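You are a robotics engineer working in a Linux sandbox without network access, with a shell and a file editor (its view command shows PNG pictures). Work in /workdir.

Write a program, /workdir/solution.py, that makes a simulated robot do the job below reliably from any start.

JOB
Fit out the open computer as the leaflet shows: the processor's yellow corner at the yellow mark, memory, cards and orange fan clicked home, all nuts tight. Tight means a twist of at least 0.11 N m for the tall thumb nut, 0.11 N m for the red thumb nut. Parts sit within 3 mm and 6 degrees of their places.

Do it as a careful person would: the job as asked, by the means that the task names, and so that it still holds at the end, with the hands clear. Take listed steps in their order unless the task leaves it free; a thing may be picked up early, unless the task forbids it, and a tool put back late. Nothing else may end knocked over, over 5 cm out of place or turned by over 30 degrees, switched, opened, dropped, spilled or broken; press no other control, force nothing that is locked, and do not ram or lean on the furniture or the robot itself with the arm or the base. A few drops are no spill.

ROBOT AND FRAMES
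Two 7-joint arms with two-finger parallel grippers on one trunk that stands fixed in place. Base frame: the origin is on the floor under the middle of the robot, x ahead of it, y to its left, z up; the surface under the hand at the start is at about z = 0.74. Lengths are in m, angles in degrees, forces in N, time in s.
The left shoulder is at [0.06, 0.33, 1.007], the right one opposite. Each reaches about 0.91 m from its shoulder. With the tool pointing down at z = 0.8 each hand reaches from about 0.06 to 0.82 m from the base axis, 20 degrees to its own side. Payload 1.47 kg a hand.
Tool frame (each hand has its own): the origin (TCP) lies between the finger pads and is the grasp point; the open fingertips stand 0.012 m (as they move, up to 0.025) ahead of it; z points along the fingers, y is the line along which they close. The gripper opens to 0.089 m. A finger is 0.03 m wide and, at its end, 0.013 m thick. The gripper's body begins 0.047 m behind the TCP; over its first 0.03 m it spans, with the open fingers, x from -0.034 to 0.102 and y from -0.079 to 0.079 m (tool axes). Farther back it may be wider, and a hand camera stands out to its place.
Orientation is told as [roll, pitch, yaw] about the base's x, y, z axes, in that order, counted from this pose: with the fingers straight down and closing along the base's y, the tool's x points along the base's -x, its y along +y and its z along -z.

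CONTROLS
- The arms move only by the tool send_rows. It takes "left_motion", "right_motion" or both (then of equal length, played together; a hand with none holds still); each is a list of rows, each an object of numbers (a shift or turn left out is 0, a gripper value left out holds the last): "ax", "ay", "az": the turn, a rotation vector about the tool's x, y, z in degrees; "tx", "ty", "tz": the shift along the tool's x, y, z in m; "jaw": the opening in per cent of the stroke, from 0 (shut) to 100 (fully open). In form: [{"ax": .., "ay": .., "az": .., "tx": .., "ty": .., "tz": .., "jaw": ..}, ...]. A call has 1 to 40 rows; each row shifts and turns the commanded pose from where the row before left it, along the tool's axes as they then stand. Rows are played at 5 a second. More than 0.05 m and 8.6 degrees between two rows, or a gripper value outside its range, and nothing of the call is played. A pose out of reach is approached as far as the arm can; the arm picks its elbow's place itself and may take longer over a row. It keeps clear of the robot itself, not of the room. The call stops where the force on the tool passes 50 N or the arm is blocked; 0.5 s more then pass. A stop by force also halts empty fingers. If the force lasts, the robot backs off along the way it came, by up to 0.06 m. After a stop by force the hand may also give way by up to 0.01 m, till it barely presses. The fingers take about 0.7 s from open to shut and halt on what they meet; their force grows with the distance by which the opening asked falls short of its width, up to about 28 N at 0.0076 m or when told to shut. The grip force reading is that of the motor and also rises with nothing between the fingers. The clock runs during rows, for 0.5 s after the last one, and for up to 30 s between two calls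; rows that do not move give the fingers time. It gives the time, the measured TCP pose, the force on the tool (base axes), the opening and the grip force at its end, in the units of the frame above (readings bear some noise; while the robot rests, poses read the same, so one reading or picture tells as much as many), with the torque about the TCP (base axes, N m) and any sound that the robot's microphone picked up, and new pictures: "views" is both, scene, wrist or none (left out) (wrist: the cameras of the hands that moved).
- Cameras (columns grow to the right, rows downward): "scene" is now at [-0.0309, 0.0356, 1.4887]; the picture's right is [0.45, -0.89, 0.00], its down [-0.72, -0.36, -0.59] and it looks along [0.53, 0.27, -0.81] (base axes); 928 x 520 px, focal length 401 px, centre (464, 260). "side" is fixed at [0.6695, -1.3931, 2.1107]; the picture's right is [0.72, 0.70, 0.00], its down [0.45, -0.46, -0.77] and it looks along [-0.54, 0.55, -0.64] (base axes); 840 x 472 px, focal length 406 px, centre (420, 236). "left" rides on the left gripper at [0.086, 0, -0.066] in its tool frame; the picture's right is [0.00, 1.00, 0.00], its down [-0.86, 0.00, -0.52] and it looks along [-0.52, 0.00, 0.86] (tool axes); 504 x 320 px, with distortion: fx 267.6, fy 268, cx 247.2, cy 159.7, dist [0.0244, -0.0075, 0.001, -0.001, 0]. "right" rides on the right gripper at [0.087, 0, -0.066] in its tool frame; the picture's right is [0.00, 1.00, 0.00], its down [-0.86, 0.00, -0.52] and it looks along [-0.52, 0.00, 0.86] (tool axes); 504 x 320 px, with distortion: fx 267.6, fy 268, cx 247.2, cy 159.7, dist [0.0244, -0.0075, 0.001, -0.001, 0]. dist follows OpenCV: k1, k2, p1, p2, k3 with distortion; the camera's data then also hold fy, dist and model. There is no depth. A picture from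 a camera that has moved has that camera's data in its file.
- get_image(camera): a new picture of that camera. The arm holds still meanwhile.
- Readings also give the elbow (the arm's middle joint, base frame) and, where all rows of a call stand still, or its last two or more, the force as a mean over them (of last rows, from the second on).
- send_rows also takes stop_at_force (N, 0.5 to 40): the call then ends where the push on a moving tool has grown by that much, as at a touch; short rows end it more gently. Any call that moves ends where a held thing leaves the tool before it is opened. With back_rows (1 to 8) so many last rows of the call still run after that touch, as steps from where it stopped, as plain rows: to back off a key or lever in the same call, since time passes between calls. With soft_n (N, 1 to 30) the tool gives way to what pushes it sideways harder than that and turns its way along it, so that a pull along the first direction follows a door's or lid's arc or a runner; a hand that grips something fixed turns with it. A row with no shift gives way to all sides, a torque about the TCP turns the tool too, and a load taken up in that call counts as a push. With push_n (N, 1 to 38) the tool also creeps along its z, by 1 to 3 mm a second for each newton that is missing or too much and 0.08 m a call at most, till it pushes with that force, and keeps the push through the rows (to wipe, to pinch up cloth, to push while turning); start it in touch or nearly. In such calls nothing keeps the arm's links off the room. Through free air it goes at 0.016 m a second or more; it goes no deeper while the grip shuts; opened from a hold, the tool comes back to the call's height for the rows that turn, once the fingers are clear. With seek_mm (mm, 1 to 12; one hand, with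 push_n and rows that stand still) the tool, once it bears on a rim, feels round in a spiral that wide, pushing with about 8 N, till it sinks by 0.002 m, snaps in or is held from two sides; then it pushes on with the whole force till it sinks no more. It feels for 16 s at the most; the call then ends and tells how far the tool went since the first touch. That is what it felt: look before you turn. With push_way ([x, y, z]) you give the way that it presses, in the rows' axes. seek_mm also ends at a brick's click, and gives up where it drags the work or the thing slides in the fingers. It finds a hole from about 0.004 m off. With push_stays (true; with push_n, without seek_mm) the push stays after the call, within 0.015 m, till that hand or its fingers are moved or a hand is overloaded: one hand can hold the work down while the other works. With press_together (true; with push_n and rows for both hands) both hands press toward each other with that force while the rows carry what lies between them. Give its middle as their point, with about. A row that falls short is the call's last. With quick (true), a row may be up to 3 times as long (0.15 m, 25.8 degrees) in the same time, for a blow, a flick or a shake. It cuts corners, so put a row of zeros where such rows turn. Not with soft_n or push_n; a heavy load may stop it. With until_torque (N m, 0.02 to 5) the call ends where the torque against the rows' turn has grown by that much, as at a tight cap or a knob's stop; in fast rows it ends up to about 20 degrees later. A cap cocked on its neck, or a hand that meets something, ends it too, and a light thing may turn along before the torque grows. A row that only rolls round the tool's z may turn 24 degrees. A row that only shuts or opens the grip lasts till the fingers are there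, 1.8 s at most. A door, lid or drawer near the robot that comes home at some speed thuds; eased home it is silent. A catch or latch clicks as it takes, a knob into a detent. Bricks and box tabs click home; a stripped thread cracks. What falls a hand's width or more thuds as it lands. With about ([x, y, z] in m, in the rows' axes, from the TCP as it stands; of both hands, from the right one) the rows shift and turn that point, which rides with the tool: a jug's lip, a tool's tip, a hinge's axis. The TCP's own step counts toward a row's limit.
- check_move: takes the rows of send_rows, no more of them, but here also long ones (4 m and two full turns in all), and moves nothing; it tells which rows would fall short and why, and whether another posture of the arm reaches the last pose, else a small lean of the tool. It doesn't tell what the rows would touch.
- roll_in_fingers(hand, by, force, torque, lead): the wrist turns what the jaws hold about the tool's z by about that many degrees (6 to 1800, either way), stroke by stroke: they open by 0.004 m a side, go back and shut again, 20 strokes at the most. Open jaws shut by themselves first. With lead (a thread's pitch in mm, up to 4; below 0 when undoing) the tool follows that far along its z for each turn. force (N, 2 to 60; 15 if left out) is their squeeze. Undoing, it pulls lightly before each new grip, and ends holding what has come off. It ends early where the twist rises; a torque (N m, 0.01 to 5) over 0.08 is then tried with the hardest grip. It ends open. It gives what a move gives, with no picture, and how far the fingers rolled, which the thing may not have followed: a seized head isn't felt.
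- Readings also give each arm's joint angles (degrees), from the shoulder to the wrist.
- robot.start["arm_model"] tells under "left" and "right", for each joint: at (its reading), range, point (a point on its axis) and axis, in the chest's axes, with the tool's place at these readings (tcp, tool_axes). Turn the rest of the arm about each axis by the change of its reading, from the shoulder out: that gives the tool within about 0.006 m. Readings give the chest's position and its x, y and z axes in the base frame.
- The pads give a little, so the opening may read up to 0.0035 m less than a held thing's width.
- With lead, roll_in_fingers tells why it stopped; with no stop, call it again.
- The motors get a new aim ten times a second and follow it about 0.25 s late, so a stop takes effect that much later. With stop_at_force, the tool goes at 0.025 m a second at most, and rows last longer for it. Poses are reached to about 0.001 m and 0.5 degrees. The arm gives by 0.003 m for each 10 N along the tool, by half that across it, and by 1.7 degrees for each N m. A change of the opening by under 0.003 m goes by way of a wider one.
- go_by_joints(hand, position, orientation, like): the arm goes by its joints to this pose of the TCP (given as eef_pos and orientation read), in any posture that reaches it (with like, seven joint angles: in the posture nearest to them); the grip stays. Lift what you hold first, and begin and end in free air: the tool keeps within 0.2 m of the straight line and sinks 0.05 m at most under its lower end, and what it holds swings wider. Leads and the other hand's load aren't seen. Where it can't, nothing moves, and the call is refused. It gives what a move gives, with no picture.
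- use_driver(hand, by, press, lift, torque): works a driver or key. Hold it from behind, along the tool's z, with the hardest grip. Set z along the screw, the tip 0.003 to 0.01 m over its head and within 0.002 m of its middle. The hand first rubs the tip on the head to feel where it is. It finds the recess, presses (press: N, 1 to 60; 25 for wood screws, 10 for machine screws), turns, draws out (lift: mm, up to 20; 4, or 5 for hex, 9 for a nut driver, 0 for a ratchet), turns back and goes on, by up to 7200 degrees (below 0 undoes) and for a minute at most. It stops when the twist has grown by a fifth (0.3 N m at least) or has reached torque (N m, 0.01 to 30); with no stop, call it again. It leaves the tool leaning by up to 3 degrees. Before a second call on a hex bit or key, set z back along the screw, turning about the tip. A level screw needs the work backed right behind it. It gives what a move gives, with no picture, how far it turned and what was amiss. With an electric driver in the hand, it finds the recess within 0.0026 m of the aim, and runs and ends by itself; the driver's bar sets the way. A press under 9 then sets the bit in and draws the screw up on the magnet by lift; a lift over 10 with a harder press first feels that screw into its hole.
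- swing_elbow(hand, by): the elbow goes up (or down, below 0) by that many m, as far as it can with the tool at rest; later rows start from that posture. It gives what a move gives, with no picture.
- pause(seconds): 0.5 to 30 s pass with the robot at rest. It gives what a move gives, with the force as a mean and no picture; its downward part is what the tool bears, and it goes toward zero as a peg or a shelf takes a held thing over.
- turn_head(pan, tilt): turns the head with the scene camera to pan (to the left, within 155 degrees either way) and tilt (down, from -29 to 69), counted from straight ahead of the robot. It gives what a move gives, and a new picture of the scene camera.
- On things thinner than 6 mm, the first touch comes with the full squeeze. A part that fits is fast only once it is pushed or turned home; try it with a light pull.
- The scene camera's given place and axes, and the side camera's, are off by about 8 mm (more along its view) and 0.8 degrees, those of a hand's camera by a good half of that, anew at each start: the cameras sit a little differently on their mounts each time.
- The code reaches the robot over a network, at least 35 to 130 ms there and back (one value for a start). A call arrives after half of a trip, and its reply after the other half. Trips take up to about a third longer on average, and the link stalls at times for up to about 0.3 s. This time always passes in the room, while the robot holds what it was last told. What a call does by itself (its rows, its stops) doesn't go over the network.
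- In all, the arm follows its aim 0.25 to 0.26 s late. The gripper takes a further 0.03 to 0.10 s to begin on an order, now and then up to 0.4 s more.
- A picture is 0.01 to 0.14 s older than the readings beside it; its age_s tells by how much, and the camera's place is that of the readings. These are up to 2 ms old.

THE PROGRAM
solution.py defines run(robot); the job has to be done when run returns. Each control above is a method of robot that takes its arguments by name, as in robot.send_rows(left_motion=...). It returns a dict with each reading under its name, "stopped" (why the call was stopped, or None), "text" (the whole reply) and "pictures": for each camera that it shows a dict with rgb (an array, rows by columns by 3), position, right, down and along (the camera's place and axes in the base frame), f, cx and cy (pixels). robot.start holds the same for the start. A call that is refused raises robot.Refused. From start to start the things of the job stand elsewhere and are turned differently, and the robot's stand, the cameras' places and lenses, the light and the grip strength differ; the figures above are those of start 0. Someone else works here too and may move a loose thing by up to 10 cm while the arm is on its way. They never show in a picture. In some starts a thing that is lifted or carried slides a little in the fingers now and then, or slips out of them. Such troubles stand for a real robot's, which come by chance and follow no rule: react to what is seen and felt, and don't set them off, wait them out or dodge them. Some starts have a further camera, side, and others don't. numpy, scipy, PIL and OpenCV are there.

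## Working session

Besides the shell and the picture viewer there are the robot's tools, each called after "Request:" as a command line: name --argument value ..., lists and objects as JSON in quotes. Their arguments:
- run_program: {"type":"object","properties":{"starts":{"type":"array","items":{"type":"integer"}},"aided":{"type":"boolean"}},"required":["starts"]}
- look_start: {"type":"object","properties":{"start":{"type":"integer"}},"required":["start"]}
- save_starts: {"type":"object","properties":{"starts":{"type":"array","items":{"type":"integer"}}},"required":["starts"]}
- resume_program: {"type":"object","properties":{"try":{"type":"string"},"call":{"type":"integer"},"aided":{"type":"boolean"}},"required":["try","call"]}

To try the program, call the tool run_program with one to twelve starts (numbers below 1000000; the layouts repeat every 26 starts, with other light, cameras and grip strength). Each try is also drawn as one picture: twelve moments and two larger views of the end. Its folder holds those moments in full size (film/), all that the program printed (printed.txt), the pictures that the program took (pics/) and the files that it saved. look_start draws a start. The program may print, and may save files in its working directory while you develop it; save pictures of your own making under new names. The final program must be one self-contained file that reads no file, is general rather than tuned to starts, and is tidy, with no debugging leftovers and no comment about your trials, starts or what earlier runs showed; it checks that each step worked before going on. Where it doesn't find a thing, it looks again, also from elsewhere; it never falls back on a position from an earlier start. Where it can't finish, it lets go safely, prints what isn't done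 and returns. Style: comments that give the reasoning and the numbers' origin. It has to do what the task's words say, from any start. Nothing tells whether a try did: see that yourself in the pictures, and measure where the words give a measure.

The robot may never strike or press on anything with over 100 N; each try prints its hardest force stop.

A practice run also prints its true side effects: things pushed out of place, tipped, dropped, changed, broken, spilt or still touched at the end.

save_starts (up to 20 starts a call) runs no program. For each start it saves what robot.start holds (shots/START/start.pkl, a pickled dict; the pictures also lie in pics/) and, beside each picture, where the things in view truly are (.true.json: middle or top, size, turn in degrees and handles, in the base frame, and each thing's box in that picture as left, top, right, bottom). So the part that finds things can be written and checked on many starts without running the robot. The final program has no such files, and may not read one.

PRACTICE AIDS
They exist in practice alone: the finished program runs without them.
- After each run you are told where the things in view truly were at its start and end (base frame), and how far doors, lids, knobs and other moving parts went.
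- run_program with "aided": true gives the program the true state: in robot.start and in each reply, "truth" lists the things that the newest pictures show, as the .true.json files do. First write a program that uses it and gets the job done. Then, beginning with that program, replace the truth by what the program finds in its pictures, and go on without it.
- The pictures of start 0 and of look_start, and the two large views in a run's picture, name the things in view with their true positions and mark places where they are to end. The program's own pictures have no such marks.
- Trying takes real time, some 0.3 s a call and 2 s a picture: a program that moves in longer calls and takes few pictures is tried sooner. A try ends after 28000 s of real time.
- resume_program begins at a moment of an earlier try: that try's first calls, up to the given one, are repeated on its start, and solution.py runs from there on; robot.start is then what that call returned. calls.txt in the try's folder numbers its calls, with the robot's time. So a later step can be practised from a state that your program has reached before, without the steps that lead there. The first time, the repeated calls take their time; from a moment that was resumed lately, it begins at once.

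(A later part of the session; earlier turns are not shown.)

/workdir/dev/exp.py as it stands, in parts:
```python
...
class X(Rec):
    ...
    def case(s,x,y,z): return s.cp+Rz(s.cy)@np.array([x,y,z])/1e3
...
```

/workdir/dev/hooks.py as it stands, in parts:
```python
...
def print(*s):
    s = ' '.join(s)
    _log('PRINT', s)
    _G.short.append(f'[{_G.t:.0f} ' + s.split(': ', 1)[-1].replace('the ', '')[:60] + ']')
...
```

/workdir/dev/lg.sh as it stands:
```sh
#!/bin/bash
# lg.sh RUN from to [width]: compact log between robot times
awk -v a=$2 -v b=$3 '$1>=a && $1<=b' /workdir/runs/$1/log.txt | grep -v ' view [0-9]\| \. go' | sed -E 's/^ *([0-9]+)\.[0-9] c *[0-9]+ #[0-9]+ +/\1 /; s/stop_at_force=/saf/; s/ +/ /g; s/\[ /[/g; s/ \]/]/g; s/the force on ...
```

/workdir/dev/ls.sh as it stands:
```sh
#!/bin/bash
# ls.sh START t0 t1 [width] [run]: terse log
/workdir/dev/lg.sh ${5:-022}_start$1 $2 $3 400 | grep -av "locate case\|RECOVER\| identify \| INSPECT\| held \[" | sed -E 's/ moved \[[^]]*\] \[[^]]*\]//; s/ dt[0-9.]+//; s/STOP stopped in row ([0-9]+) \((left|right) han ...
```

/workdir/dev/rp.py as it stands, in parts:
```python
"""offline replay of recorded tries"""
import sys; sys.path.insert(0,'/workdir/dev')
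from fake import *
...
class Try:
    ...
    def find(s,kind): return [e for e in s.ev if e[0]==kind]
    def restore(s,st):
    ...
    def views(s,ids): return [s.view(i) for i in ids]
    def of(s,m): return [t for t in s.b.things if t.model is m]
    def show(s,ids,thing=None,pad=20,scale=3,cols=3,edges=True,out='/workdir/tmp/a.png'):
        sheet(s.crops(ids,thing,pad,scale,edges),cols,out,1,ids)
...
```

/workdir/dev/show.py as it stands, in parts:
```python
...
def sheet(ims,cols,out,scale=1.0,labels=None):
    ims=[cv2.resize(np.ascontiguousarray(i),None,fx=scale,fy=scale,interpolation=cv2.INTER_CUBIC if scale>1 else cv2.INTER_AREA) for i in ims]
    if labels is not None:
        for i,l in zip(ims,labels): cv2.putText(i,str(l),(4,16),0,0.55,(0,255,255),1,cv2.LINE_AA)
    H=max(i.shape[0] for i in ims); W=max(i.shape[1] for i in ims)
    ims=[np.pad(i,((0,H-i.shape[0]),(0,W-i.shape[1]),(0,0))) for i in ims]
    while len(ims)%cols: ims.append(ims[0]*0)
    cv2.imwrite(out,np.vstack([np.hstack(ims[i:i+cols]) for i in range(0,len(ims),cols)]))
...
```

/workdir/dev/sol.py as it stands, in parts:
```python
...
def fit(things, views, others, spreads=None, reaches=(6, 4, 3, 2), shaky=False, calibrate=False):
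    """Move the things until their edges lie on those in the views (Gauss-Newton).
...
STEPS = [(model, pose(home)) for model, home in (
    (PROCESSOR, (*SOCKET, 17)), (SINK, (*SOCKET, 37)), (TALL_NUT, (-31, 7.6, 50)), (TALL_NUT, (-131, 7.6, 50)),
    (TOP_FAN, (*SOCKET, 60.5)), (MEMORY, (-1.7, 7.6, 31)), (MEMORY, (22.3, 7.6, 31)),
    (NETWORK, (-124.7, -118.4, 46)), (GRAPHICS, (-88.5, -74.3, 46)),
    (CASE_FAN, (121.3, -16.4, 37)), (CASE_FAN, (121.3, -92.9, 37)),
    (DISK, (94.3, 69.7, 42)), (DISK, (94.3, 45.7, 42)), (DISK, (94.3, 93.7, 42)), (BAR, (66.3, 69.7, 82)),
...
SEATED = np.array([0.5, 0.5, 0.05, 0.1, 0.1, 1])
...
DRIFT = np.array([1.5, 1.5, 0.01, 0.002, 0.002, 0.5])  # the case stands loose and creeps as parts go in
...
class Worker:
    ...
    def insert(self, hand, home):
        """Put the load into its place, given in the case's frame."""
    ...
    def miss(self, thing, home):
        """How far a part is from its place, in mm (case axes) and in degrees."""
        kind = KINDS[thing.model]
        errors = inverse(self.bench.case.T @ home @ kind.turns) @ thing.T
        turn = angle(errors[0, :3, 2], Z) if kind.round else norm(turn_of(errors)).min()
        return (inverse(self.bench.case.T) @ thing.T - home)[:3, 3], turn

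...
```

Request:
run_program --starts '[364,365,368,369,370,371,372,374,376,379,380,385]' --aided true

```text
start 364: the program ran to its end; ended at 1938 s after 692 calls; force stops 0; side effects: none; picture: runs/027_start364/film.png
truly, at the start (base frame, m): open computer case middle [0.466, 0.351, 0.787], turned -88.0 degrees; processor middle [0.58, -0.043, 0.754], turned 142.0 degrees; heat sink middle [0.534, 0.127, 0.757], turned -2.0 degrees; disk drive middle [0.556, 0.63, 0.787], turned -90.0 degrees; disk drive middle [0.598, 0.63, 0.787], turned -90.0 degrees; disk drive middle [0.64, 0.629, 0.787], turned -90.0 degrees; clamp bar middle [0.326, 0.658, 0.745], turned -90.0 degrees; case fan middle [0.421, 0.118, 0.77], turned -3.0 degrees; case fan middle [0.338, 0.039, 0.77], turned 56.0 degrees; power supply middle [0.446, -0.008, 0.781], turned 91.0 degrees; tall thumb nut middle [0.645, 0.259, 0.763], turned 115.0 degrees; tall thumb nut middle [0.609, 0.07, 0.763], turned 130.0 degrees; orange fan middle [0.554, 0.005, 0.749], turned -106.0 degrees; memory stick middle [0.388, 0.631, 0.768], turned 0.0 degrees; memory stick middle [0.43, 0.631, 0.768], turned 0.0 degrees; graphics card middle [0.508, 0.638, 0.784], turned -91.0 degrees
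truly, at the end (base frame, m): open computer case middle [0.466, 0.35, 0.787], turned -88.0 degrees; processor middle [0.471, 0.431, 0.757], turned -88.0 degrees; heat sink middle [0.471, 0.431, 0.777], turned -88.0 degrees; disk drive middle [0.54, 0.259, 0.782], turned 92.0 degrees; disk drive middle [0.516, 0.258, 0.782], turned -88.0 degrees; disk drive middle [0.564, 0.259, 0.782], turned 92.0 degrees; clamp bar middle [0.538, 0.287, 0.822], turned 3.0 degrees; case fan middle [0.378, 0.225, 0.777], turned 93.0 degrees; case fan middle [0.455, 0.228, 0.777], turned -88.0 degrees; power supply middle [0.565, 0.436, 0.788], turned 92.0 degrees; tall thumb nut middle [0.469, 0.481, 0.79], turned -45.0 degrees; tall thumb nut middle [0.473, 0.381, 0.79], turned 66.0 degrees; orange fan middle [0.471, 0.431, 0.8], turned 2.0 degrees; memory stick middle [0.474, 0.352, 0.771], turned 92.0 degrees; memory stick middle [0.475, 0.328, 0.771], turned 92.0 degrees; graphics card middle [0.388, 0.435, 0.786], turned -88.0 degrees
t 1938 cpu 386 views 229 lost: proc:L18 v60 proc:L0 i0 press press heat:L0 i0 tall:L0 i0 s tall:L0 i0 s s s oran:L0 i0 memo:L1 i0 memo:L0 i0 netw:L3 >R62 i45 grap:L0 i0 case:L0 i0 case:L15 i15 disk:L0 i0 disk:L0 i0 disk:L0 i0 clam:L0 i0 red :L0 i0 s red :L0 i0 s s s powe:L0 i0

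start 365: the program ran to its end; ended at 2219 s after 710 calls; force stops 0; side effects: none; picture: runs/027_start365/film.png
truly, at the start (base frame, m): open computer case middle [0.526, 0.3, 0.787], turned -92.0 degrees; processor middle [0.678, -0.01, 0.748], turned 95.0 degrees; heat sink middle [0.553, 0.072, 0.757], turned 12.0 degrees; disk drive middle [0.608, 0.58, 0.787], turned -91.0 degrees; disk drive middle [0.65, 0.579, 0.787], turned -91.0 degrees; disk drive middle [0.692, 0.578, 0.787], turned -91.0 degrees; clamp bar middle [0.383, 0.603, 0.745], turned -90.0 degrees; case fan middle [0.412, 0.088, 0.77], turned -72.0 degrees; case fan middle [0.426, -0.021, 0.77], turned -74.0 degrees; power supply middle [0.527, -0.096, 0.781], turned 98.0 degrees; tall thumb nut middle [0.664, 0.092, 0.763], turned 115.0 degrees; tall thumb nut middle [0.666, 0.041, 0.763], turned 26.0 degrees; orange fan middle [0.612, -0.05, 0.749], turned -94.0 degrees; memory stick middle [0.44, 0.584, 0.768], turned -1.0 degrees; memory stick middle [0.482, 0.583, 0.768], turned -1.0 degrees; graphics card middle [0.582, 0.707, 0.748], turned 180.0 degrees
truly, at the end (base frame, m): open computer case middle [0.526, 0.3, 0.787], turned -92.0 degrees; processor middle [0.538, 0.38, 0.757], turned -92.0 degrees; heat sink middle [0.537, 0.38, 0.777], turned -92.0 degrees; disk drive middle [0.594, 0.204, 0.782], turned 88.0 degrees; disk drive middle [0.569, 0.203, 0.782], turned 88.0 degrees; disk drive middle [0.616, 0.201, 0.782], turned 88.0 degrees; clamp bar middle [0.595, 0.231, 0.822], turned 178.0 degrees; case fan middle [0.507, 0.179, 0.777], turned 88.0 degrees; case fan middle [0.43, 0.182, 0.777], turned 88.0 degrees; power supply middle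 [0.631, 0.378, 0.788], turned 88.0 degrees; tall thumb nut middle [0.536, 0.33, 0.79], turned 20.0 degrees; tall thumb nut middle [0.539, 0.43, 0.79], turned 131.0 degrees; orange fan middle [0.537, 0.38, 0.8], turned -2.0 degrees; memory stick middle [0.534, 0.277, 0.771], turned -92.0 degrees; memory stick middle [0.535, 0.301, 0.771], turned 88.0 degrees; graphics card middle [0.455, 0.391, 0.786], turned -92.0 degrees
t 2219 cpu 359 views 222 lost: proc:L45 v45 proc:L0 i0 press heat:L0 i0 tall:L0 i0 s tall:L0 i0 s s s oran:L0 i0 memo:L0 i0 memo:L0 i0 netw:L21 >R41 i45 grap:L0 >R45 i30 case:L0 i0 case:L0 i0 disk:L0 i0 disk:L0 i0 disk:L0 i0 clam:L0 i0 red :L15 v15 red :L0 i0 s red :L30 v30 red :L0 i0 s s s powe:L0 i0 powe:L7 i0

start 368: the program ran to its end; ended at 2765 s after 1047 calls; force stops 0; side effects: none; picture: runs/027_start368/film.png
truly, at the start (base frame, m): open computer case middle [0.464, 0.252, 0.787], turned -95.0 degrees; processor middle [0.584, -0.115, 0.754], turned -171.0 degrees; heat sink middle [0.537, 0.02, 0.757], turned -9.0 degrees; disk drive middle [0.561, 0.546, 0.787], turned -95.0 degrees; disk drive middle [0.603, 0.542, 0.787], turned -95.0 degrees; disk drive middle [0.645, 0.539, 0.787], turned -95.0 degrees; clamp bar middle [0.335, 0.556, 0.745], turned -101.0 degrees; case fan middle [0.355, 0.019, 0.77], turned -81.0 degrees; case fan middle [0.342, -0.04, 0.77], turned -93.0 degrees; power supply middle [0.448, -0.148, 0.781], turned -66.0 degrees; tall thumb nut middle [0.644, 0.141, 0.763], turned 72.0 degrees; tall thumb nut middle [0.646, -0.021, 0.773], turned 85.0 degrees; orange fan middle [0.563, -0.075, 0.749], turned -86.0 degrees; memory stick middle [0.394, 0.56, 0.768], turned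 -5.0 degrees; memory stick middle [0.436, 0.557, 0.768], turned -5.0 degrees; graphics card middle [0.564, 0.674, 0.748], turned -162.0 degrees
truly, at the end (base frame, m): open computer case middle [0.464, 0.252, 0.787], turned -95.0 degrees; processor middle [0.479, 0.331, 0.757], turned 175.0 degrees; heat sink middle [0.478, 0.332, 0.777], turned 86.0 degrees; disk drive middle [0.526, 0.152, 0.782], turned -95.0 degrees; disk drive middle [0.502, 0.153, 0.782], turned -95.0 degrees; disk drive middle [0.55, 0.15, 0.782], turned -95.0 degrees; clamp bar middle [0.529, 0.18, 0.822], turned -5.0 degrees; case fan middle [0.439, 0.132, 0.777], turned -95.0 degrees; case fan middle [0.362, 0.139, 0.777], turned 85.0 degrees; power supply middle [0.572, 0.324, 0.788], turned -95.0 degrees; tall thumb nut middle [0.482, 0.381, 0.79], turned 142.0 degrees; tall thumb nut middle [0.474, 0.281, 0.79], turned 172.0 degrees; orange fan middle [0.478, 0.332, 0.8], turned 175.0 degrees; memory stick middle [0.47, 0.229, 0.771], turned -95.0 degrees; memory stick middle [0.472, 0.253, 0.771], turned 85.0 degrees; graphics card middle [0.397, 0.345, 0.786], turned -95.0 degrees
t 2764 cpu 570 views 355 lost: [268 processor is nowhere to be seen] proc:L17 v60 proc:L0 [509 fingers met something before they were round processor] proc:L0 [552 fingers met something before they were round processor] proc:L0 i0 [604 processor slipped out of fingers] proc:R15 >L83 [770 processor stands otherwise than it did] held? >L83 i0 heat:L0 i0 tall:L0 [952 tall thumb nut slipped out of fingers] tall:L0 i0 s tall:L0 i0 s s s oran:L0 i0 memo:L0 [1482 memory stick slipped out of fingers] memo:L0 i0 memo:L4 i0 netw:L0 i0 grap:L0 >R46 i15 case:L0 i0 case:L0 i0 disk:L0 i0 disk:L0 i0 disk:L0 i0 clam:L0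 [1989 clamp bar slipped out of fingers] clam:L0 >R45 i0 clam:L0 i0 red :L30 v30 red :L0 i0 s red :R30 >L79 v30 red :L0 i0 s s s powe:L0 i0

start 369: the program ran to its end; ended at 1970 s after 678 calls; force stops 0; side effects: none; picture: runs/027_start369/film.png
truly, at the start (base frame, m): open computer case middle [0.425, 0.289, 0.787], turned -90.0 degrees; processor middle [0.65, -0.079, 0.749], turned -162.0 degrees; heat sink middle [0.446, -0.007, 0.757], turned 0.0 degrees; disk drive middle [0.525, 0.623, 0.787], turned -89.0 degrees; disk drive middle [0.567, 0.624, 0.787], turned -89.0 degrees; disk drive middle [0.609, 0.625, 0.787], turned -89.0 degrees; clamp bar middle [0.283, 0.571, 0.745], turned -92.0 degrees; case fan middle [0.284, 0.025, 0.77], turned -8.0 degrees; case fan middle [0.371, 0.091, 0.77], turned 100.0 degrees; power supply middle [0.376, -0.073, 0.781], turned -1.0 degrees; tall thumb nut middle [0.495, 0.091, 0.763], turned -96.0 degrees; tall thumb nut middle [0.709, 0.138, 0.763], turned -37.0 degrees; orange fan middle [0.523, -0.098, 0.749], turned 120.0 degrees; memory stick middle [0.357, 0.619, 0.768], turned 1.0 degrees; memory stick middle [0.399, 0.62, 0.768], turned 1.0 degrees; graphics card middle [0.476, 0.629, 0.784], turned -89.0 degrees
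truly, at the end (base frame, m): open computer case middle [0.425, 0.289, 0.787], turned -90.0 degrees; processor middle [0.433, 0.37, 0.757], turned -90.0 degrees; heat sink middle [0.434, 0.369, 0.777], turned 90.0 degrees; disk drive middle [0.496, 0.194, 0.782], turned 90.0 degrees; disk drive middle [0.519, 0.195, 0.782], turned 90.0 degrees; disk drive middle [0.472, 0.194, 0.782], turned -90.0 degrees; clamp bar middle [0.496, 0.223, 0.822], turned 180.0 degrees; case fan middle [0.409, 0.168, 0.777], turned -90.0 degrees; case fan middle [0.333, 0.168, 0.777], turned -90.0 degrees; power supply middle [0.527, 0.37, 0.788], turned 90.0 degrees; tall thumb nut middle [0.433, 0.32, 0.79], turned 170.0 degrees; tall thumb nut middle [0.433, 0.42, 0.79], turned 94.0 degrees; orange fan middle [0.434, 0.369, 0.8], turned -90.0 degrees; memory stick middle [0.433, 0.267, 0.771], turned -90.0 degrees; memory stick middle [0.433, 0.291, 0.771], turned -90.0 degrees; graphics card middle [0.351, 0.377, 0.786], turned -90.0 degrees
t 1970 cpu 364 views 223 lost: proc:L15 v15 proc:L0 i0 heat:L0 i0 tall:L0 i0 s tall:L0 i0 s s s oran:L0 i0 memo:L0 i0 memo:L0 i0 [922 memory stick slipped out of fingers] press netw:L3 v22 netw:R8 >L45 i15 grap:L0 i0 case:L0 i0 case:L0 i0 disk:L0 i0 disk:L0 i0 disk:L0 i0 clam:L0 i0 red :L0 i0 s red :L0 i0 s s s powe:L0 i0

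start 370: the program ran to its end; ended at 2125 s after 891 calls; force stops 0; side effects: none; picture: runs/027_start370/film.png
truly, at the start (base frame, m): open computer case middle [0.487, 0.242, 0.787], turned -90.0 degrees; processor middle [0.562, -0.141, 0.758], turned 148.0 degrees; heat sink middle [0.489, -0.008, 0.757], turned 0.0 degrees; disk drive middle [0.57, 0.529, 0.787], turned -85.0 degrees; disk drive middle [0.612, 0.533, 0.787], turned -85.0 degrees; disk drive middle [0.653, 0.536, 0.787], turned -85.0 degrees; clamp bar middle [0.33, 0.498, 0.745], turned 84.0 degrees; case fan middle [0.347, 0.017, 0.77], turned -81.0 degrees; case fan middle [0.373, -0.033, 0.77], turned -90.0 degrees; power supply middle [0.387, -0.148, 0.781], turned 57.0 degrees; tall thumb nut middle [0.773, 0.073, 0.763], turned 93.0 degrees; tall thumb nut middle [0.581, -0.019, 0.763], turned 36.0 degrees; orange fan middle [0.547, -0.103, 0.749], turned -101.0 degrees; memory stick middle [0.403, 0.513, 0.768], turned 5.0 degrees; memory stick middle [0.444, 0.517, 0.768], turned 5.0 degrees; graphics card middle [0.521, 0.532, 0.784], turned -85.0 degrees
truly, at the end (base frame, m): open computer case middle [0.487, 0.242, 0.787], turned -90.0 degrees; processor middle [0.562, -0.141, 0.758], turned 148.0 degrees; heat sink middle [0.489, -0.008, 0.757], turned 0.0 degrees; disk drive middle [0.557, 0.147, 0.782], turned -90.0 degrees; disk drive middle [0.533, 0.147, 0.782], turned 90.0 degrees; disk drive middle [0.581, 0.147, 0.782], turned -90.0 degrees; clamp bar middle [0.557, 0.176, 0.822], turned 0.0 degrees; case fan middle [0.471, 0.121, 0.777], turned -90.0 degrees; case fan middle [0.394, 0.121, 0.777], turned 90.0 degrees; power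 supply middle [0.59, 0.324, 0.788], turned 89.0 degrees; tall thumb nut middle [0.773, 0.073, 0.763], turned 93.0 degrees; tall thumb nut middle [0.581, -0.019, 0.763], turned 36.0 degrees; orange fan middle [0.547, -0.103, 0.749], turned -101.0 degrees; memory stick middle [0.495, 0.22, 0.771], turned -90.0 degrees; memory stick middle [0.495, 0.244, 0.771], turned -90.0 degrees; graphics card middle [0.413, 0.331, 0.786], turned -91.0 degrees
t 2125 cpu 657 views 348 lost:proc [257 processor is nowhere to be seen] [475 processor is nowhere to be seen] [623 processor is nowhere to be seen] [728 processor is nowhere to be seen] [841 processor is nowhere to be seen] [946 processor is nowhere to be seen] [1051 processor is nowhere to be seen] [1051 FAIL processor could not be put in] memo:L0 i0 memo:L0 i0 netw:L0 i0 grap:L0 i0 case:L0 i0 case:L0 i0 disk:L0 i0 disk:L0 i0 disk:L0 i0 clam:L0 i0 red :R0 i0 s red :L15 v15 red :L0 i0 s s s powe:L0 i0 [2067 power supply did not go in] held? i6

start 371: the program ran to its end; ended at 1511 s after 627 calls; force stops 0; side effects: none; picture: runs/027_start371/film.png
truly, at the start (base frame, m): open computer case middle [0.516, 0.259, 0.787], turned -86.0 degrees; processor middle [0.806, -0.097, 0.742], turned 139.0 degrees; heat sink middle [0.564, 0.003, 0.757], turned -6.0 degrees; disk drive middle [0.603, 0.544, 0.787], turned -88.0 degrees; disk drive middle [0.645, 0.546, 0.787], turned -88.0 degrees; disk drive middle [0.687, 0.547, 0.787], turned -88.0 degrees; clamp bar middle [0.389, 0.594, 0.745], turned -89.0 degrees; case fan middle [0.413, 0.017, 0.77], turned 44.0 degrees; case fan middle [0.401, -0.058, 0.77], turned -96.0 degrees; power supply middle [0.493, -0.151, 0.781], turned 70.0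 degrees; tall thumb nut middle [0.701, 0.154, 0.763], turned -23.0 degrees; tall thumb nut middle [0.896, 0.082, 0.763], turned -168.0 degrees; orange fan middle [0.592, -0.105, 0.749], turned -75.0 degrees; memory stick middle [0.435, 0.539, 0.768], turned 2.0 degrees; memory stick middle [0.477, 0.54, 0.768], turned 2.0 degrees; graphics card middle [0.554, 0.55, 0.784], turned -88.0 degrees
truly, at the end (base frame, m): open computer case middle [0.516, 0.259, 0.787], turned -86.0 degrees; processor middle [0.847, -0.128, 0.742], turned 139.0 degrees; heat sink middle [0.564, 0.003, 0.757], turned -6.0 degrees; disk drive middle [0.594, 0.171, 0.782], turned -86.0 degrees; disk drive middle [0.57, 0.168, 0.782], turned 94.0 degrees; disk drive middle [0.617, 0.173, 0.782], turned -86.0 degrees; clamp bar middle [0.592, 0.198, 0.822], turned 4.0 degrees; case fan middle [0.51, 0.137, 0.777], turned 94.0 degrees; case fan middle [0.434, 0.131, 0.777], turned -86.0 degrees; power supply middle [0.612, 0.348, 0.788], turned -86.0 degrees; tall thumb nut middle [0.701, 0.154, 0.763], turned -23.0 degrees; tall thumb nut middle [0.896, 0.082, 0.763], turned -168.0 degrees; orange fan middle [0.592, -0.105, 0.749], turned -75.0 degrees; memory stick middle [0.524, 0.261, 0.771], turned 95.0 degrees; memory stick middle [0.526, 0.237, 0.77], turned -86.0 degrees; graphics card middle [0.435, 0.341, 0.786], turned -86.0 degrees
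t 1511 cpu 321 views 209 lost: proc:L45 [184 processor is not where it was] [229 there is no way to grip processor] [238 there is no way to grip processor] [246 there is no way to grip processor] [256 there is no way to grip processor] [266 there is no way to grip processor] [274 there is no way to grip processor] [274 FAIL processor could not be put in] memo:L0 i0 memo:L0 [336 fingers met something before they were round memory stick] memo:L15 i15 [382 fingers caught on something as they left memory stick] netw:L0 i0 grap:L0 i0 [453 graphics card met something above its place] held? i0 case:L0 i0 case:L0 i0 disk:L0 i0 disk:L0 i0 disk:L0 i0 clam:L0 i0 red :R15 v15 red :L0 i0 s red :L30 v30 red :L0 i0 s s s powe:L0 i0 press press powe:L7 i0

start 372: the program ran to its end; ended at 2099 s after 738 calls; force stops 0; side effects: none; picture: runs/027_start372/film.png
truly, at the start (base frame, m): open computer case middle [0.452, 0.229, 0.787], turned -89.0 degrees; processor middle [0.736, -0.125, 0.742], turned 100.0 degrees; heat sink middle [0.548, 0.006, 0.757], turned -9.0 degrees; disk drive middle [0.575, 0.505, 0.787], turned -89.0 degrees; disk drive middle [0.618, 0.506, 0.787], turned -89.0 degrees; disk drive middle [0.659, 0.507, 0.787], turned -89.0 degrees; clamp bar middle [0.346, 0.503, 0.745], turned -74.0 degrees; case fan middle [0.391, 0.024, 0.77], turned -101.0 degrees; case fan middle [0.365, -0.026, 0.77], turned -90.0 degrees; power supply middle [0.428, -0.137, 0.781], turned 63.0 degrees; tall thumb nut middle [0.731, 0.039, 0.763], turned 56.0 degrees; tall thumb nut middle [0.746, 0.081, 0.763], turned -167.0 degrees; orange fan middle [0.561, -0.094, 0.749], turned -100.0 degrees; memory stick middle [0.408, 0.502, 0.768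], turned 1.0 degrees; memory stick middle [0.45, 0.503, 0.768], turned 1.0 degrees; graphics card middle [0.527, 0.512, 0.784], turned -89.0 degrees
truly, at the end (base frame, m): open computer case middle [0.452, 0.23, 0.787], turned -89.0 degrees; processor middle [0.458, 0.31, 0.757], turned -89.0 degrees; heat sink middle [0.458, 0.31, 0.777], turned 91.0 degrees; disk drive middle [0.524, 0.136, 0.782], turned 91.0 degrees; disk drive middle [0.547, 0.137, 0.782], turned 91.0 degrees; disk drive middle [0.499, 0.135, 0.782], turned 91.0 degrees; clamp bar middle [0.523, 0.164, 0.822], turned 1.0 degrees; case fan middle [0.438, 0.107, 0.777], turned 91.0 degrees; case fan middle [0.362, 0.106, 0.777], turned -89.0 degrees; power supply middle [0.552, 0.312, 0.788], turned 91.0 degrees; tall thumb nut middle [0.459, 0.26, 0.79], turned 151.0 degrees; tall thumb nut middle [0.457, 0.36, 0.79], turned 37.0 degrees; orange fan middle [0.458, 0.31, 0.8], turned -179.0 degrees; memory stick middle [0.459, 0.231, 0.771], turned 91.0 degrees; memory stick middle [0.46, 0.207, 0.771], turned -89.0 degrees; graphics card middle [0.376, 0.316, 0.786], turned -89.0 degrees
t 2099 cpu 420 views 237 lost: proc:R0 v0 proc:L0 i0 heat:L0 i0 tall:L15 v15 tall:L0 i0 s tall:L15 v15 tall:L0 i0 s s s oran:L0 i0 memo:L0 i0 memo:L0 i0 netw:L11 [1079 network card slipped out of fingers] netw:L11 >R46 i15 grap:L0 i0 case:L0 i0 case:L0 i0 disk:L0 i0 disk:L0 i0 disk:L0 i0 clam:L0 i0 red :L6 i0 [1549 red thumb nut did not catch its thread] held? i0 s red :L0 i0 [1802 red thumb nut did not catch its thread] held? i1 s s s powe:L0 i0

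start 374: the program ran to its end; ended at 2140 s after 741 calls; force stops 0; side effects: none; picture: runs/027_start374/film.png
truly, at the start (base frame, m): open computer case middle [0.434, 0.297, 0.787], turned -90.0 degrees; processor middle [0.651, -0.064, 0.748], turned 180.0 degrees; heat sink middle [0.735, 0.009, 0.757], turned 2.0 degrees; disk drive middle [0.515, 0.567, 0.787], turned -91.0 degrees; disk drive middle [0.558, 0.567, 0.787], turned -91.0 degrees; disk drive middle [0.599, 0.566, 0.787], turned -91.0 degrees; clamp bar middle [0.28, 0.548, 0.745], turned -83.0 degrees; case fan middle [0.456, 0.069, 0.77], turned 139.0 degrees; case fan middle [0.341, 0.033, 0.77], turned -113.0 degrees; power supply middle [0.355, -0.04, 0.781], turned -8.0 degrees; tall thumb nut middle [0.615, 0.12, 0.773], turned -90.0 degrees; tall thumb nut middle [0.543, 0.029, 0.763], turned -175.0 degrees; orange fan middle [0.507, -0.037, 0.749], turned -99.0 degrees; memory stick middle [0.347, 0.569, 0.768], turned -1.0 degrees; memory stick middle [0.389, 0.569, 0.768], turned -1.0 degrees; graphics card middle [0.503, 0.663, 0.755], turned 1.0 degrees
truly, at the end (base frame, m): open computer case middle [0.434, 0.297, 0.787], turned -90.0 degrees; heat sink middle [0.442, 0.377, 0.777], turned -90.0 degrees; disk drive middle [0.479, 0.202, 0.782], turned -90.0 degrees; disk drive middle [0.527, 0.202, 0.782], turned 90.0 degrees; disk drive middle [0.504, 0.203, 0.782], turned 90.0 degrees; clamp bar middle [0.503, 0.23, 0.822], turned 180.0 degrees; case fan middle [0.341, 0.176, 0.777], turned -91.0 degrees; case fan middle [0.417, 0.176, 0.777], turned -91.0 degrees; power supply middle [0.535, 0.377, 0.788], turned 90.0 degrees; tall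 thumb nut middle [0.442, 0.427, 0.79], turned 121.0 degrees; tall thumb nut middle [0.442, 0.327, 0.79], turned -170.0 degrees; orange fan middle [0.442, 0.377, 0.8], turned 0.0 degrees; memory stick middle [0.441, 0.274, 0.771], turned -90.0 degrees; memory stick middle [0.442, 0.298, 0.771], turned 90.0 degrees; graphics card middle [0.36, 0.385, 0.786], turned -90.0 degrees; red thumb nut middle [0.455, 0.23, 0.837], turned -32.0 degrees
t 2140 cpu 385 views 235 lost: proc:L15 v15 proc:L0 i0 press press proc:L22 [351 fingers did not shut on processor as they should] press heat:L15 i15 press tall:L0 i0 s tall:L0 i0 s s s oran:L0 i0 memo:L0 i0 memo:L0 i0 [1091 memory stick did not go in] held? i1 netw:L0 >R55 i30 grap:L61 >R55 i15 case:L0 i0 case:L0 i0 disk:L0 i0 disk:L1 i0 disk:L1 i0 clam:L0 i0 red :L0 i0 s red :L0 i0 s s s powe:L0 i0

start 376: the program ran to its end; ended at 2197 s after 770 calls; force stops 0; side effects: none; picture: runs/027_start376/film.png
truly, at the start (base frame, m): open computer case middle [0.516, 0.297, 0.787], turned -96.0 degrees; processor middle [0.71, -0.101, 0.742], turned 180.0 degrees; heat sink middle [0.85, 0.075, 0.757], turned 82.0 degrees; disk drive middle [0.618, 0.585, 0.787], turned -94.0 degrees; disk drive middle [0.66, 0.582, 0.787], turned -94.0 degrees; disk drive middle [0.702, 0.578, 0.787], turned -94.0 degrees; clamp bar middle [0.393, 0.585, 0.745], turned -81.0 degrees; case fan middle [0.409, 0.081, 0.77], turned -102.0 degrees; case fan middle [0.489, 0.082, 0.77], turned -85.0 degrees; power supply middle [0.432, -0.055, 0.781], turned -163.0 degrees; tall thumb nut middle [0.706, 0.129, 0.773], turned -138.0 degrees; tall thumb nut middle [0.575, 0.081, 0.763], turned 26.0 degrees; orange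 fan middle [0.584, -0.011, 0.749], turned -134.0 degrees; memory stick middle [0.451, 0.598, 0.768], turned -4.0 degrees; memory stick middle [0.493, 0.595, 0.768], turned -4.0 degrees; graphics card middle [0.57, 0.596, 0.784], turned -94.0 degrees
truly, at the end (base frame, m): open computer case middle [0.516, 0.296, 0.787], turned -96.0 degrees; heat sink middle [0.531, 0.376, 0.777], turned -96.0 degrees; disk drive middle [0.577, 0.195, 0.782], turned 84.0 degrees; disk drive middle [0.552, 0.198, 0.782], turned 84.0 degrees; disk drive middle [0.6, 0.194, 0.782], turned -95.0 degrees; clamp bar middle [0.579, 0.223, 0.822], turned 174.0 degrees; case fan middle [0.488, 0.178, 0.777], turned 84.0 degrees; case fan middle [0.413, 0.185, 0.777], turned -96.0 degrees; power supply middle [0.626, 0.367, 0.788], turned -96.0 degrees; tall thumb nut middle [0.537, 0.426, 0.79], turned 129.0 degrees; tall thumb nut middle [0.527, 0.326, 0.79], turned 137.0 degrees; orange fan middle [0.531, 0.376, 0.8], turned 85.0 degrees; memory stick middle [0.524, 0.297, 0.771], turned 84.0 degrees; memory stick middle [0.522, 0.273, 0.771], turned -95.0 degrees; graphics card middle [0.45, 0.391, 0.786], turned -96.0 degrees; network card middle [0.41, 0.432, 0.786], turned -95.0 degrees
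t 2197 cpu 351 views 254 lost: proc:R0 v0 proc:L0 i0 press press proc:L9 v15 proc:L0 i0 heat:L30 i30 tall:L0 i0 s tall:L0 i0 [731 tall thumb nut is not on its stud] held? i6 s s s oran:L0 i0 memo:L0 i0 memo:L0 [1122 fingers met something before they were round memory stick] memo:L15 [1150 fingers met something before they were round memory stick] memo:L15 i15 netw:L0 i0 grap:L0 i0 case:L0 i0 case:L0 i0 disk:L0 i0 disk:L0 i0 disk:L15 i15 clam:L0 i0 red :L0 i0 s red :R30 v30 red :L0 i0 s s s powe:L0 i0

start 379: the program ran to its end; ended at 2092 s after 692 calls; force stops 0; side effects: none; picture: runs/027_start379/film.png
truly, at the start (base frame, m): open computer case middle [0.461, 0.251, 0.787], turned -87.0 degrees; processor middle [0.539, -0.095, 0.761], turned 46.0 degrees; heat sink middle [0.559, -0.005, 0.757], turned -163.0 degrees; disk drive middle [0.555, 0.545, 0.787], turned -89.0 degrees; disk drive middle [0.597, 0.545, 0.787], turned -89.0 degrees; disk drive middle [0.639, 0.546, 0.787], turned -89.0 degrees; clamp bar middle [0.338, 0.502, 0.745], turned -84.0 degrees; case fan middle [0.448, -0.029, 0.77], turned -95.0 degrees; case fan middle [0.423, 0.018, 0.77], turned -92.0 degrees; power supply middle [0.402, -0.147, 0.781], turned -64.0 degrees; tall thumb nut middle [0.644, 0.241, 0.763], turned -40.0 degrees; tall thumb nut middle [0.717, -0.074, 0.763], turned 119.0 degrees; orange fan middle [0.513, -0.103, 0.749], turned -171.0 degrees; memory stick middle [0.387, 0.542, 0.768], turned 1.0 degrees; memory stick middle [0.429, 0.542, 0.768], turned 1.0 degrees; graphics card middle [0.529, 0.681, 0.748], turned 160.0 degrees
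truly, at the end (base frame, m): open computer case middle [0.461, 0.251, 0.787], turned -87.0 degrees; heat sink middle [0.465, 0.331, 0.777], turned 93.0 degrees; disk drive middle [0.536, 0.16, 0.782], turned 93.0 degrees; disk drive middle [0.512, 0.159, 0.782], turned -87.0 degrees; disk drive middle [0.56, 0.161, 0.782], turned 93.0 degrees; clamp bar middle [0.535, 0.188, 0.822], turned 3.0 degrees; case fan middle [0.376, 0.124, 0.777], turned 93.0 degrees; case fan middle [0.452, 0.128, 0.777], turned 93.0 degrees; power supply middle [0.559, 0.337, 0.788], turned -87.0 degrees; tall thumb nut middle [0.468, 0.282, 0.79], turned -79.0 degrees; tall thumb nut middle [0.462, 0.381, 0.79], turned 141.0 degrees; orange fan middle [0.465, 0.331, 0.8], turned 3.0 degrees; memory stick middle [0.47, 0.229, 0.771], turned -87.0 degrees; memory stick middle [0.469, 0.253, 0.771], turned 93.0 degrees; graphics card middle [0.382, 0.335, 0.786], turned -87.0 degrees; network card middle [0.336, 0.369, 0.786], turned -87.0 degrees
t 2092 cpu 397 views 222 lost: proc:L0 i0 heat:L0 i0 press tall:L0 i0 s tall:L15 v15 tall:L0 i0 s s s oran:L0 i0 memo:L0 i0 memo:L0 i0 netw:L0 i0 grap:L0 >R45 i30 case:L0 i0 case:L0 i0 disk:L0 i0 disk:L0 i0 disk:L0 i0 clam:L0 i0 red :L0 i0 s red :R0 v0 red :L0 i0 s s s powe:L0 i0

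start 380: the program ran to its end; ended at 2145 s after 698 calls; force stops 0; side effects: none; picture: runs/027_start380/film.png
truly, at the start (base frame, m): open computer case middle [0.469, 0.306, 0.787], turned -96.0 degrees; processor middle [0.581, -0.077, 0.761], turned 59.0 degrees; heat sink middle [0.557, 0.054, 0.757], turned 27.0 degrees; disk drive middle [0.565, 0.58, 0.787], turned -90.0 degrees; disk drive middle [0.607, 0.58, 0.787], turned -90.0 degrees; disk drive middle [0.649, 0.58, 0.787], turned -90.0 degrees; clamp bar middle [0.341, 0.699, 0.745], turned 104.0 degrees; case fan middle [0.436, 0.072, 0.77], turned -79.0 degrees; case fan middle [0.359, 0.034, 0.77], turned -89.0 degrees; power supply middle [0.398, -0.036, 0.781], turned -176.0 degrees; tall thumb nut middle [0.656, 0.191, 0.763], turned -18.0 degrees; tall thumb nut middle [0.654, 0.001, 0.773], turned 179.0 degrees; orange fan middle [0.565, -0.068, 0.749], turned 125.0 degrees; memory stick middle [0.397, 0.58, 0.768], turned 0.0 degrees; memory stick middle [0.439, 0.58, 0.768], turned 0.0 degrees; graphics card middle [0.516, 0.588, 0.784], turned -90.0 degrees
truly, at the end (base frame, m): open computer case middle [0.469, 0.305, 0.787], turned -96.0 degrees; heat sink middle [0.486, 0.384, 0.777], turned 84.0 degrees; disk drive middle [0.505, 0.207, 0.782], turned -96.0 degrees; disk drive middle [0.553, 0.201, 0.782], turned -96.0 degrees; disk drive middle [0.529, 0.204, 0.782], turned -96.0 degrees; clamp bar middle [0.531, 0.232, 0.822], turned -6.0 degrees; case fan middle [0.365, 0.195, 0.777], turned 84.0 degrees; case fan middle [0.441, 0.187, 0.777], turned 84.0 degrees; power supply middle [0.579, 0.375, 0.788], turned 84.0 degrees; tall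 thumb nut middle [0.481, 0.335, 0.79], turned 135.0 degrees; tall thumb nut middle [0.492, 0.434, 0.79], turned -52.0 degrees; orange fan middle [0.486, 0.384, 0.8], turned -6.0 degrees; memory stick middle [0.478, 0.306, 0.771], turned 84.0 degrees; memory stick middle [0.475, 0.282, 0.771], turned -96.0 degrees; graphics card middle [0.405, 0.401, 0.786], turned -96.0 degrees; network card middle [0.365, 0.442, 0.786], turned -96.0 degrees
t 2145 cpu 352 views 219 lost: proc:L0 i0 press press heat:L0 i0 tall:L0 i0 s tall:L0 i0 s s s oran:L0 i0 memo:L0 i0 memo:L0 i0 netw:L1 >R47 i30 [1109 network card met something above its place] held? i35 [1163 network card did not go in] held? i45 grap:L0 i0 case:L0 i0 case:L0 i0 disk:L0 i0 disk:L0 i0 disk:L0 i0 clam:L0 i0 red :L15 v15 red :L0 i0 s red :L15 v15 red :L0 i0 s s s powe:L0 i0

start 385: the program ran to its end; ended at 2207 s after 758 calls; force stops 0; side effects: none; picture: runs/027_start385/film.png
truly, at the start (base frame, m): open computer case middle [0.463, 0.237, 0.787], turned -91.0 degrees; processor middle [0.654, -0.169, 0.742], turned 136.0 degrees; heat sink middle [0.566, -0.012, 0.757], turned 95.0 degrees; disk drive middle [0.568, 0.545, 0.787], turned -89.0 degrees; disk drive middle [0.61, 0.546, 0.787], turned -89.0 degrees; disk drive middle [0.652, 0.546, 0.787], turned -89.0 degrees; clamp bar middle [0.354, 0.534, 0.745], turned -88.0 degrees; case fan middle [0.373, 0.006, 0.77], turned -92.0 degrees; case fan middle [0.475, 0.005, 0.77], turned 152.0 degrees; power supply middle [0.389, -0.159, 0.781], turned -101.0 degrees; tall thumb nut middle [0.639, 0.208, 0.763], turned 124.0 degrees; tall thumb nut middle [0.761, -0.026, 0.763], turned 52.0 degrees; orange fan middle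 [0.54, -0.12, 0.749], turned 92.0 degrees; memory stick middle [0.4, 0.543, 0.768], turned 1.0 degrees; memory stick middle [0.442, 0.544, 0.768], turned 1.0 degrees; graphics card middle [0.519, 0.552, 0.784], turned -89.0 degrees
truly, at the end (base frame, m): open computer case middle [0.463, 0.237, 0.787], turned -91.0 degrees; heat sink middle [0.471, 0.317, 0.777], turned -91.0 degrees; disk drive middle [0.508, 0.143, 0.782], turned -91.0 degrees; disk drive middle [0.556, 0.142, 0.782], turned -91.0 degrees; disk drive middle [0.533, 0.142, 0.782], turned -91.0 degrees; clamp bar middle [0.532, 0.171, 0.822], turned -1.0 degrees; case fan middle [0.446, 0.117, 0.777], turned -91.0 degrees; case fan middle [0.37, 0.117, 0.777], turned 89.0 degrees; power supply middle [0.565, 0.317, 0.788], turned 89.0 degrees; tall thumb nut middle [0.471, 0.268, 0.79], turned -54.0 degrees; tall thumb nut middle [0.472, 0.368, 0.79], turned 167.0 degrees; orange fan middle [0.471, 0.317, 0.8], turned -1.0 degrees; memory stick middle [0.471, 0.215, 0.771], turned 89.0 degrees; memory stick middle [0.471, 0.239, 0.771], turned -91.0 degrees; graphics card middle [0.389, 0.326, 0.786], turned -91.0 degrees; network card middle [0.346, 0.363, 0.786], turned -91.0 degrees
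t 2207 cpu 382 views 232 lost: proc:L30 v30 proc:L0 i0 heat:L0 i0 press tall:L0 i0 s tall:R15 v15 tall:L0 i0 s s s oran:L0 i0 memo:L0 i0 memo:L0 i0 netw:L8 >R45 i15 grap:L0 i0 [1201 graphics card met something above its place] held? i0 case:L0 i0 case:L0 i0 disk:L0 i0 disk:L0 i0 disk:L0 i0 clam:L0 i0 red :R15 v15 red :L0 i0 s red :L15 v18 red :L30 v60 red :L0 i0 s s s powe:L0 i0
```

```bash
cd /workdir; dev/ls.sh 368 130 830 150 027 | grep -av "^[0-9]* search\|^[0-9]* ro\|saf" | cut -c1-150 | head -70
```

```text
158 ===== processor
177 measure processor [30, 31, 32] met 0 0 0 0 of 0 LOST
268 PRINT processor: the processor is nowhere to be seen
378 inspected processor False err [0 -1 0] yaw -171/-171 tilt 39/39
419 measure processor [83, 84, 85] met 70 70 70 70 66 65 58 50 76 of 132 err [-1 0 0] yaw -171/-171 tilt 43/39
419 inspected processor True err [-1 0 0] yaw -171/-171 tilt 43/39
419 PROC:L17
419 grip [1 0 0 0 0 0 0 -11 23] 38.0
421 l 1 [54] -> [350 549 1120] [0 0 89] F [1 0 0] w53 
426 locate processor [86] met 78 69 of 223 err [0 0 0] yaw -171/-171 tilt 44/39
430 locate processor [86, 87] met 72 71 of 286 err [0 0 0] yaw -172/-171 tilt 44/39
436 l 1 [0] -> [585 -123 779] [0 16 98] F [0 0 0] w34 
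441 V60
457 l 1 [50] -> [336 -113 770] [0 60 -180] F [0 0 0] w51 
469 REFUSED go_by_joints it found no way there; nothing [41 40 76 122 -84 118 151]
469 REFUSED go_by_joints it found no way there; nothing [41 40 76 122 -84 118 151]
487 measure processor [88, 89, 90] met 77 78 72 71 77 78 79 80 82 of 123 err [0 0 0] yaw -90/-90 tilt 0/0
487 inspected processor True err [0 0 0] yaw -90/-90 tilt 0/0
487 PROC:L0
487 grip [1 0 0 0 0 -1 0 0 23] 38.0
490 l 1 [54] -> [349 550 1118] [0 0 90] F [0 0 0] w54 
500 locate processor [91] met 84 78 79 79 of 156 err [0 0 0] yaw -90/-90 tilt 0/0
504 locate processor [91, 92] met 65 74 75 75 of 245 err [0 0 0] yaw -90/-90 tilt 0/0
509 PRINT processor: the fingers met something before they were round the processor
531 measure processor [93, 94, 95] met 76 71 59 67 81 68 85 87 85 of 112 err [0 0 0] yaw -90/-90 tilt 0/0
531 inspected processor True err [0 0 0] yaw -90/-90 tilt 0/0
531 PROC:L0
531 grip [1 0 0 0 0 -1 0 0 23] 38.0
533 l 1 [50] -> [350 549 1119] [0 0 90] F [0 0 0] w50 
543 locate processor [96] met 82 84 84 84 of 148 err [0 0 0] yaw -90/-90 tilt 0/0
547 locate processor [96, 97] met 66 77 81 81 of 199 err [0 0 0] yaw -90/-90 tilt 0/0
552 PRINT processor: the fingers met something before they were round the processor
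571 measure processor [98, 99, 100] met 70 64 69 65 69 64 78 77 70 of 131 err [0 1 0] yaw -90/-90 tilt 0/0
571 inspected processor True err [0 1 0] yaw -90/-90 tilt 0/0
571 PROC:L0
571 grip [1 0 0 0 0 -1 0 0 23] 38.0
573 l 1 [50] -> [349 548 1119] [0 0 90] F [0 0 0] w50 
584 locate processor [101] met 87 80 80 76 of 142 err [0 1 0] yaw -90/-90 tilt 0/0
588 locate processor [101, 102] met 69 73 74 70 of 247 err [0 1 0] yaw -90/-90 tilt 0/0
596 l 7 [0] push_n=3 -> [347 -113 765] [0 0 180] F [0 -1 2] w32 
601 I0
603 PRINT processor: the processor slipped out of the fingers
680 inspected processor False err [-2 -1 0] yaw 124/-147 tilt 160/171
721 measure processor [128, 129, 130] met 70 68 69 68 69 0 0 71 68 of 23 err [0 -1 3] yaw 124/-147 tilt 180/171 BAD
721 inspected processor True err [0 -1 3] yaw 124/-147 tilt 180/171 BAD
721 PROC:R15
721 grip [1 0 0 0 0 1 0 5 -26] 38.0
724 r 1 [54] -> [298 -350 1149] [0 0 89] F [0 0 0] w54 
734 locate processor [131] met 64 78 79 of 34 err [0 -1 3] yaw 123/-147 tilt 180/171 BAD
737 locate processor [131, 132] met 39 59 53 of 65 err [0 -1 4] yaw 123/-147 tilt 180/171 BAD
744 r 1 [0] -> [493 303 782] [0 -15 33] F [0 1 3] w37 
757 >L83
757 grip [0 1 0 0 0 -1 0 0 23] 38.0
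758 l 1 [47] -> [350 550 1118] [0 0 90] F [0 0 0] w47 
769 PRINT processor: the processor stands otherwise than it did
776 HELD?
803 >L83
803 grip [0 -1 0 0 0 -1 0 0 23] 38.0
804 l 1 [47] -> [349 549 1120] [0 0 89] F [0 0 0] w47 
818 l 1 [0] -> [441 40 933] [82 -13 179] F [0 0 0] w37 
819 r 1 [43] -> [436 -3 922] [-52 72 -141] F [0 0 0] w43 
825 I0
```

```bash
cd /workdir && dev/ls.sh 368 500 510 170 027 | grep -a saf; dev/ls.sh 368 585 604 170 027 | grep -a "saf\|push"; for s in 364 365 374 376 380; do echo "== $s"; t0=$(grep -a " I0" runs/027_start$s/log.txt | head -1 | awk '{print int($1)}'); t1=$(grep -a "===== heat" runs/027_start$s/log.txt | head -1 | awk '{print int($1)}'); dev/ls.sh $s $t0 $t1 150 027 | grep -a "push_n\|locate_seated\|is_home\|PRESS\|PRINT" | sed -E 's/met ([0-9]+ )*([0-9]+ of)/\2/; s/locate_seated processor/seat/' | head -14; done
```

```text
504 l 8 [0 0 75] saf4 -> [348 -114 809] [0 0 180] F [0 0 0] w54 
509 l 21 [0 0 52] saf4 -> [349 -113 772] [0 0 180] F [0 -1 0] w54 row17 touch
588 l 8 [0 0 76] saf4 -> [347 -114 812] [0 0 179] F [0 0 0] w50 
593 l 21 [0 0 51] saf4 -> [345 -113 763] [0 0 179] F [0 0 0] w50 row21 touch
596 l 7 [0] push_n=3 -> [347 -113 765] [0 0 180] F [0 -1 2] w32 
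601 l 13 [0 0 -124] saf16 -> [347 -112 889] [0 0 180] F [0 0 0] w32 
== 364
257 l 8 soft_n=2 push_n=3 -> [470 429 783] [0 0 -87] F [1 1 2] w32 
263 seat [42, 43] 66 of 108 err [0 -1 0] yaw -88/-88 tilt 3/0
272 seat [44, 45, 46] 45 of 115 err [0 -1 0] yaw -87/-88 tilt 10/0
272 is_home False [1 0 0] 10.109437018274674
272 PRESS
290 l 24 [1 0 0] push_n=3 -> [470 429 784] [0 0 -150] F [-1 0 4] w0 
303 seat [47, 48, 49] 45 of 123 err [0 0 0] yaw -87/-88 tilt 10/0
303 is_home False [1 0 0] 9.808550107828166
303 PRESS
321 l 24 [1 0 0] push_n=3 -> [472 429 783] [0 0 -149] F [-1 0 4] w0 
== 365
265 l 8 soft_n=2 push_n=3 -> [538 380 784] [0 0 178] F [0 0 1] w32 
272 seat [41, 42] 69 of 118 err [0 0 -2] yaw -92/-92 tilt 4/5
279 seat [43, 44, 45] 67 of 120 err [1 0 -1] yaw -92/-92 tilt 2/5
279 is_home False [0 4 0] 2.4307810349414405
279 PRESS
298 l 24 [1 -1 0] push_n=3 -> [539 378 783] [0 0 -30] F [-2 0 4] w0 
== 374
262 l 8 soft_n=2 push_n=3 -> [442 379 782] [0 0 -90] F [-1 1 3] w32 
268 seat [42, 43] 64 of 107 err [0 -1 0] yaw -90/-91 tilt 3/0
277 seat [44, 45, 46] 45 of 115 err [0 -1 0] yaw -90/-91 tilt 11/0
277 is_home False [1 0 0] 10.534660426295265
277 PRESS
294 l 24 [1 0 0] push_n=3 -> [444 376 783] [0 0 150] F [-1 0 2] w0 
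307 seat [47, 48, 49] 77 of 95 err [0 0 0] yaw -91/-90 tilt 7/0
307 is_home False [0 1 0] 7.350087659245648
307 PRESS
323 l 24 [0 0 0] push_n=3 -> [441 376 784] [0 0 -149] F [-2 0 3] w0 
335 seat [50, 51, 52] 69 of 80 err [0 -1 0] yaw -90/-90 tilt 7/0
335 is_home False [1 0 0] 7.1717492726910805
350 PRINT processor: the fingers did not shut on the processor as they should
364 seat [55, 56, 57] 66 of 93 err [0 0 0] yaw -90/-90 tilt 6/0
== 376
264 l 8 soft_n=2 push_n=3 -> [532 375 783] [0 0 174] F [-1 0 3] w32 
271 seat [41, 42] 60 of 116 err [0 0 -2] yaw -96/-95 tilt 1/0
284 seat [43, 44, 45] 64 of 71 err [0 0 0] yaw -97/-95 tilt 10/0
284 is_home False [0 0 0] 9.983552078565417
284 PRESS
306 l 24 [0 -1 0] push_n=3 -> [531 376 783] [0 0 30] F [-2 0 3] w0 
318 seat [46, 47, 48] 54 of 90 err [0 -2 1] yaw -95/-96 tilt 8/0
318 is_home False [1 0 1] 7.93180203057433
318 PRESS
335 l 24 [1 0 0] push_n=3 -> [532 375 784] [0 0 -150] F [-1 0 3] w0 
350 seat [49, 50, 51] 60 of 165 err [0 0 0] yaw -96/-96 tilt 7/0
350 is_home False [0 0 0] 7.142183203944293
416 l 7 [0] push_n=3 -> [697 244 767] [0 0 -89] F [1 0 3] w32 
437 l 8 soft_n=2 push_n=3 -> [532 377 782] [0 0 174] F [1 0 3] w32 
== 380
222 l 8 soft_n=2 push_n=3 -> [486 383 784] [0 0 -96] F [0 0 4] w32 
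229 seat [37, 38] 77 of 114 err [0 -3 -1] yaw -96/-96 tilt 1/5 BAD
237 seat [39, 40, 41] 70 of 111 err [0 -2 0] yaw -96/-96 tilt 1/5
237 is_home False [0 0 1] 1.1460725774320948
237 PRESS
258 l 24 [-1 0 0] push_n=3 -> [487 383 784] [0 0 -29] F [0 0 3] w0 
272 seat [42, 43, 44] 62 of 162 err [0 0 0] yaw -96/-96 tilt 3/0
272 is_home False [0 0 0] 3.1504680990678895
272 PRESS
289 l 24 [1 0 0] push_n=3 -> [486 384 783] [0 0 149] F [0 -1 3] w0 
```

```bash
cd /workdir && cat > tmp/v1.py <<'EOF'
import sys; sys.path.insert(0,'/workdir/dev')
from rp import *
crops=[]
for run,ids in (('027_start364',[44,45,46]),('027_start374',[47,48,49]),('027_start365',[43,44,45])):
    t=Try(run); e=[e for e in t.find('locate_seated') if e[2]==ids][0]; t.restore(e[-1]); th=t.b.things[e[1]]; V=t.views(ids)
    fit([t.b.case], V, t.b.known, [DRIFT], (8, 5, 3, 2), shaky=True)
    th.T=t.b.case.T@STEPS[0][1]
    print(fit([th],V,t.b.known,[SEATED]),t.w.miss(th,STEPS[0][1]))
    crops+=t.crops(ids[:2],th,12,6,True)+t.crops(ids[:2],th,12,6,False)
sheet(crops,4,'/workdir/tmp/a.png',1,list(range(12)))
EOF
python tmp/v1.py
```

```text
(np.float64(0.27419354838709675), np.float64(119.0)) (array([ 0.26,  0.46, -0.  ]), np.float64(0.04183086179060424))
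(np.float64(0.5245901639344263), np.float64(56.0)) (array([ 0.68,  0.81, -0.  ]), np.float64(0.05006617486619489))
(np.float64(0.421875), np.float64(123.0)) (array([0.17, 0.03, 0.  ]), np.float64(0.029719565885737))
```

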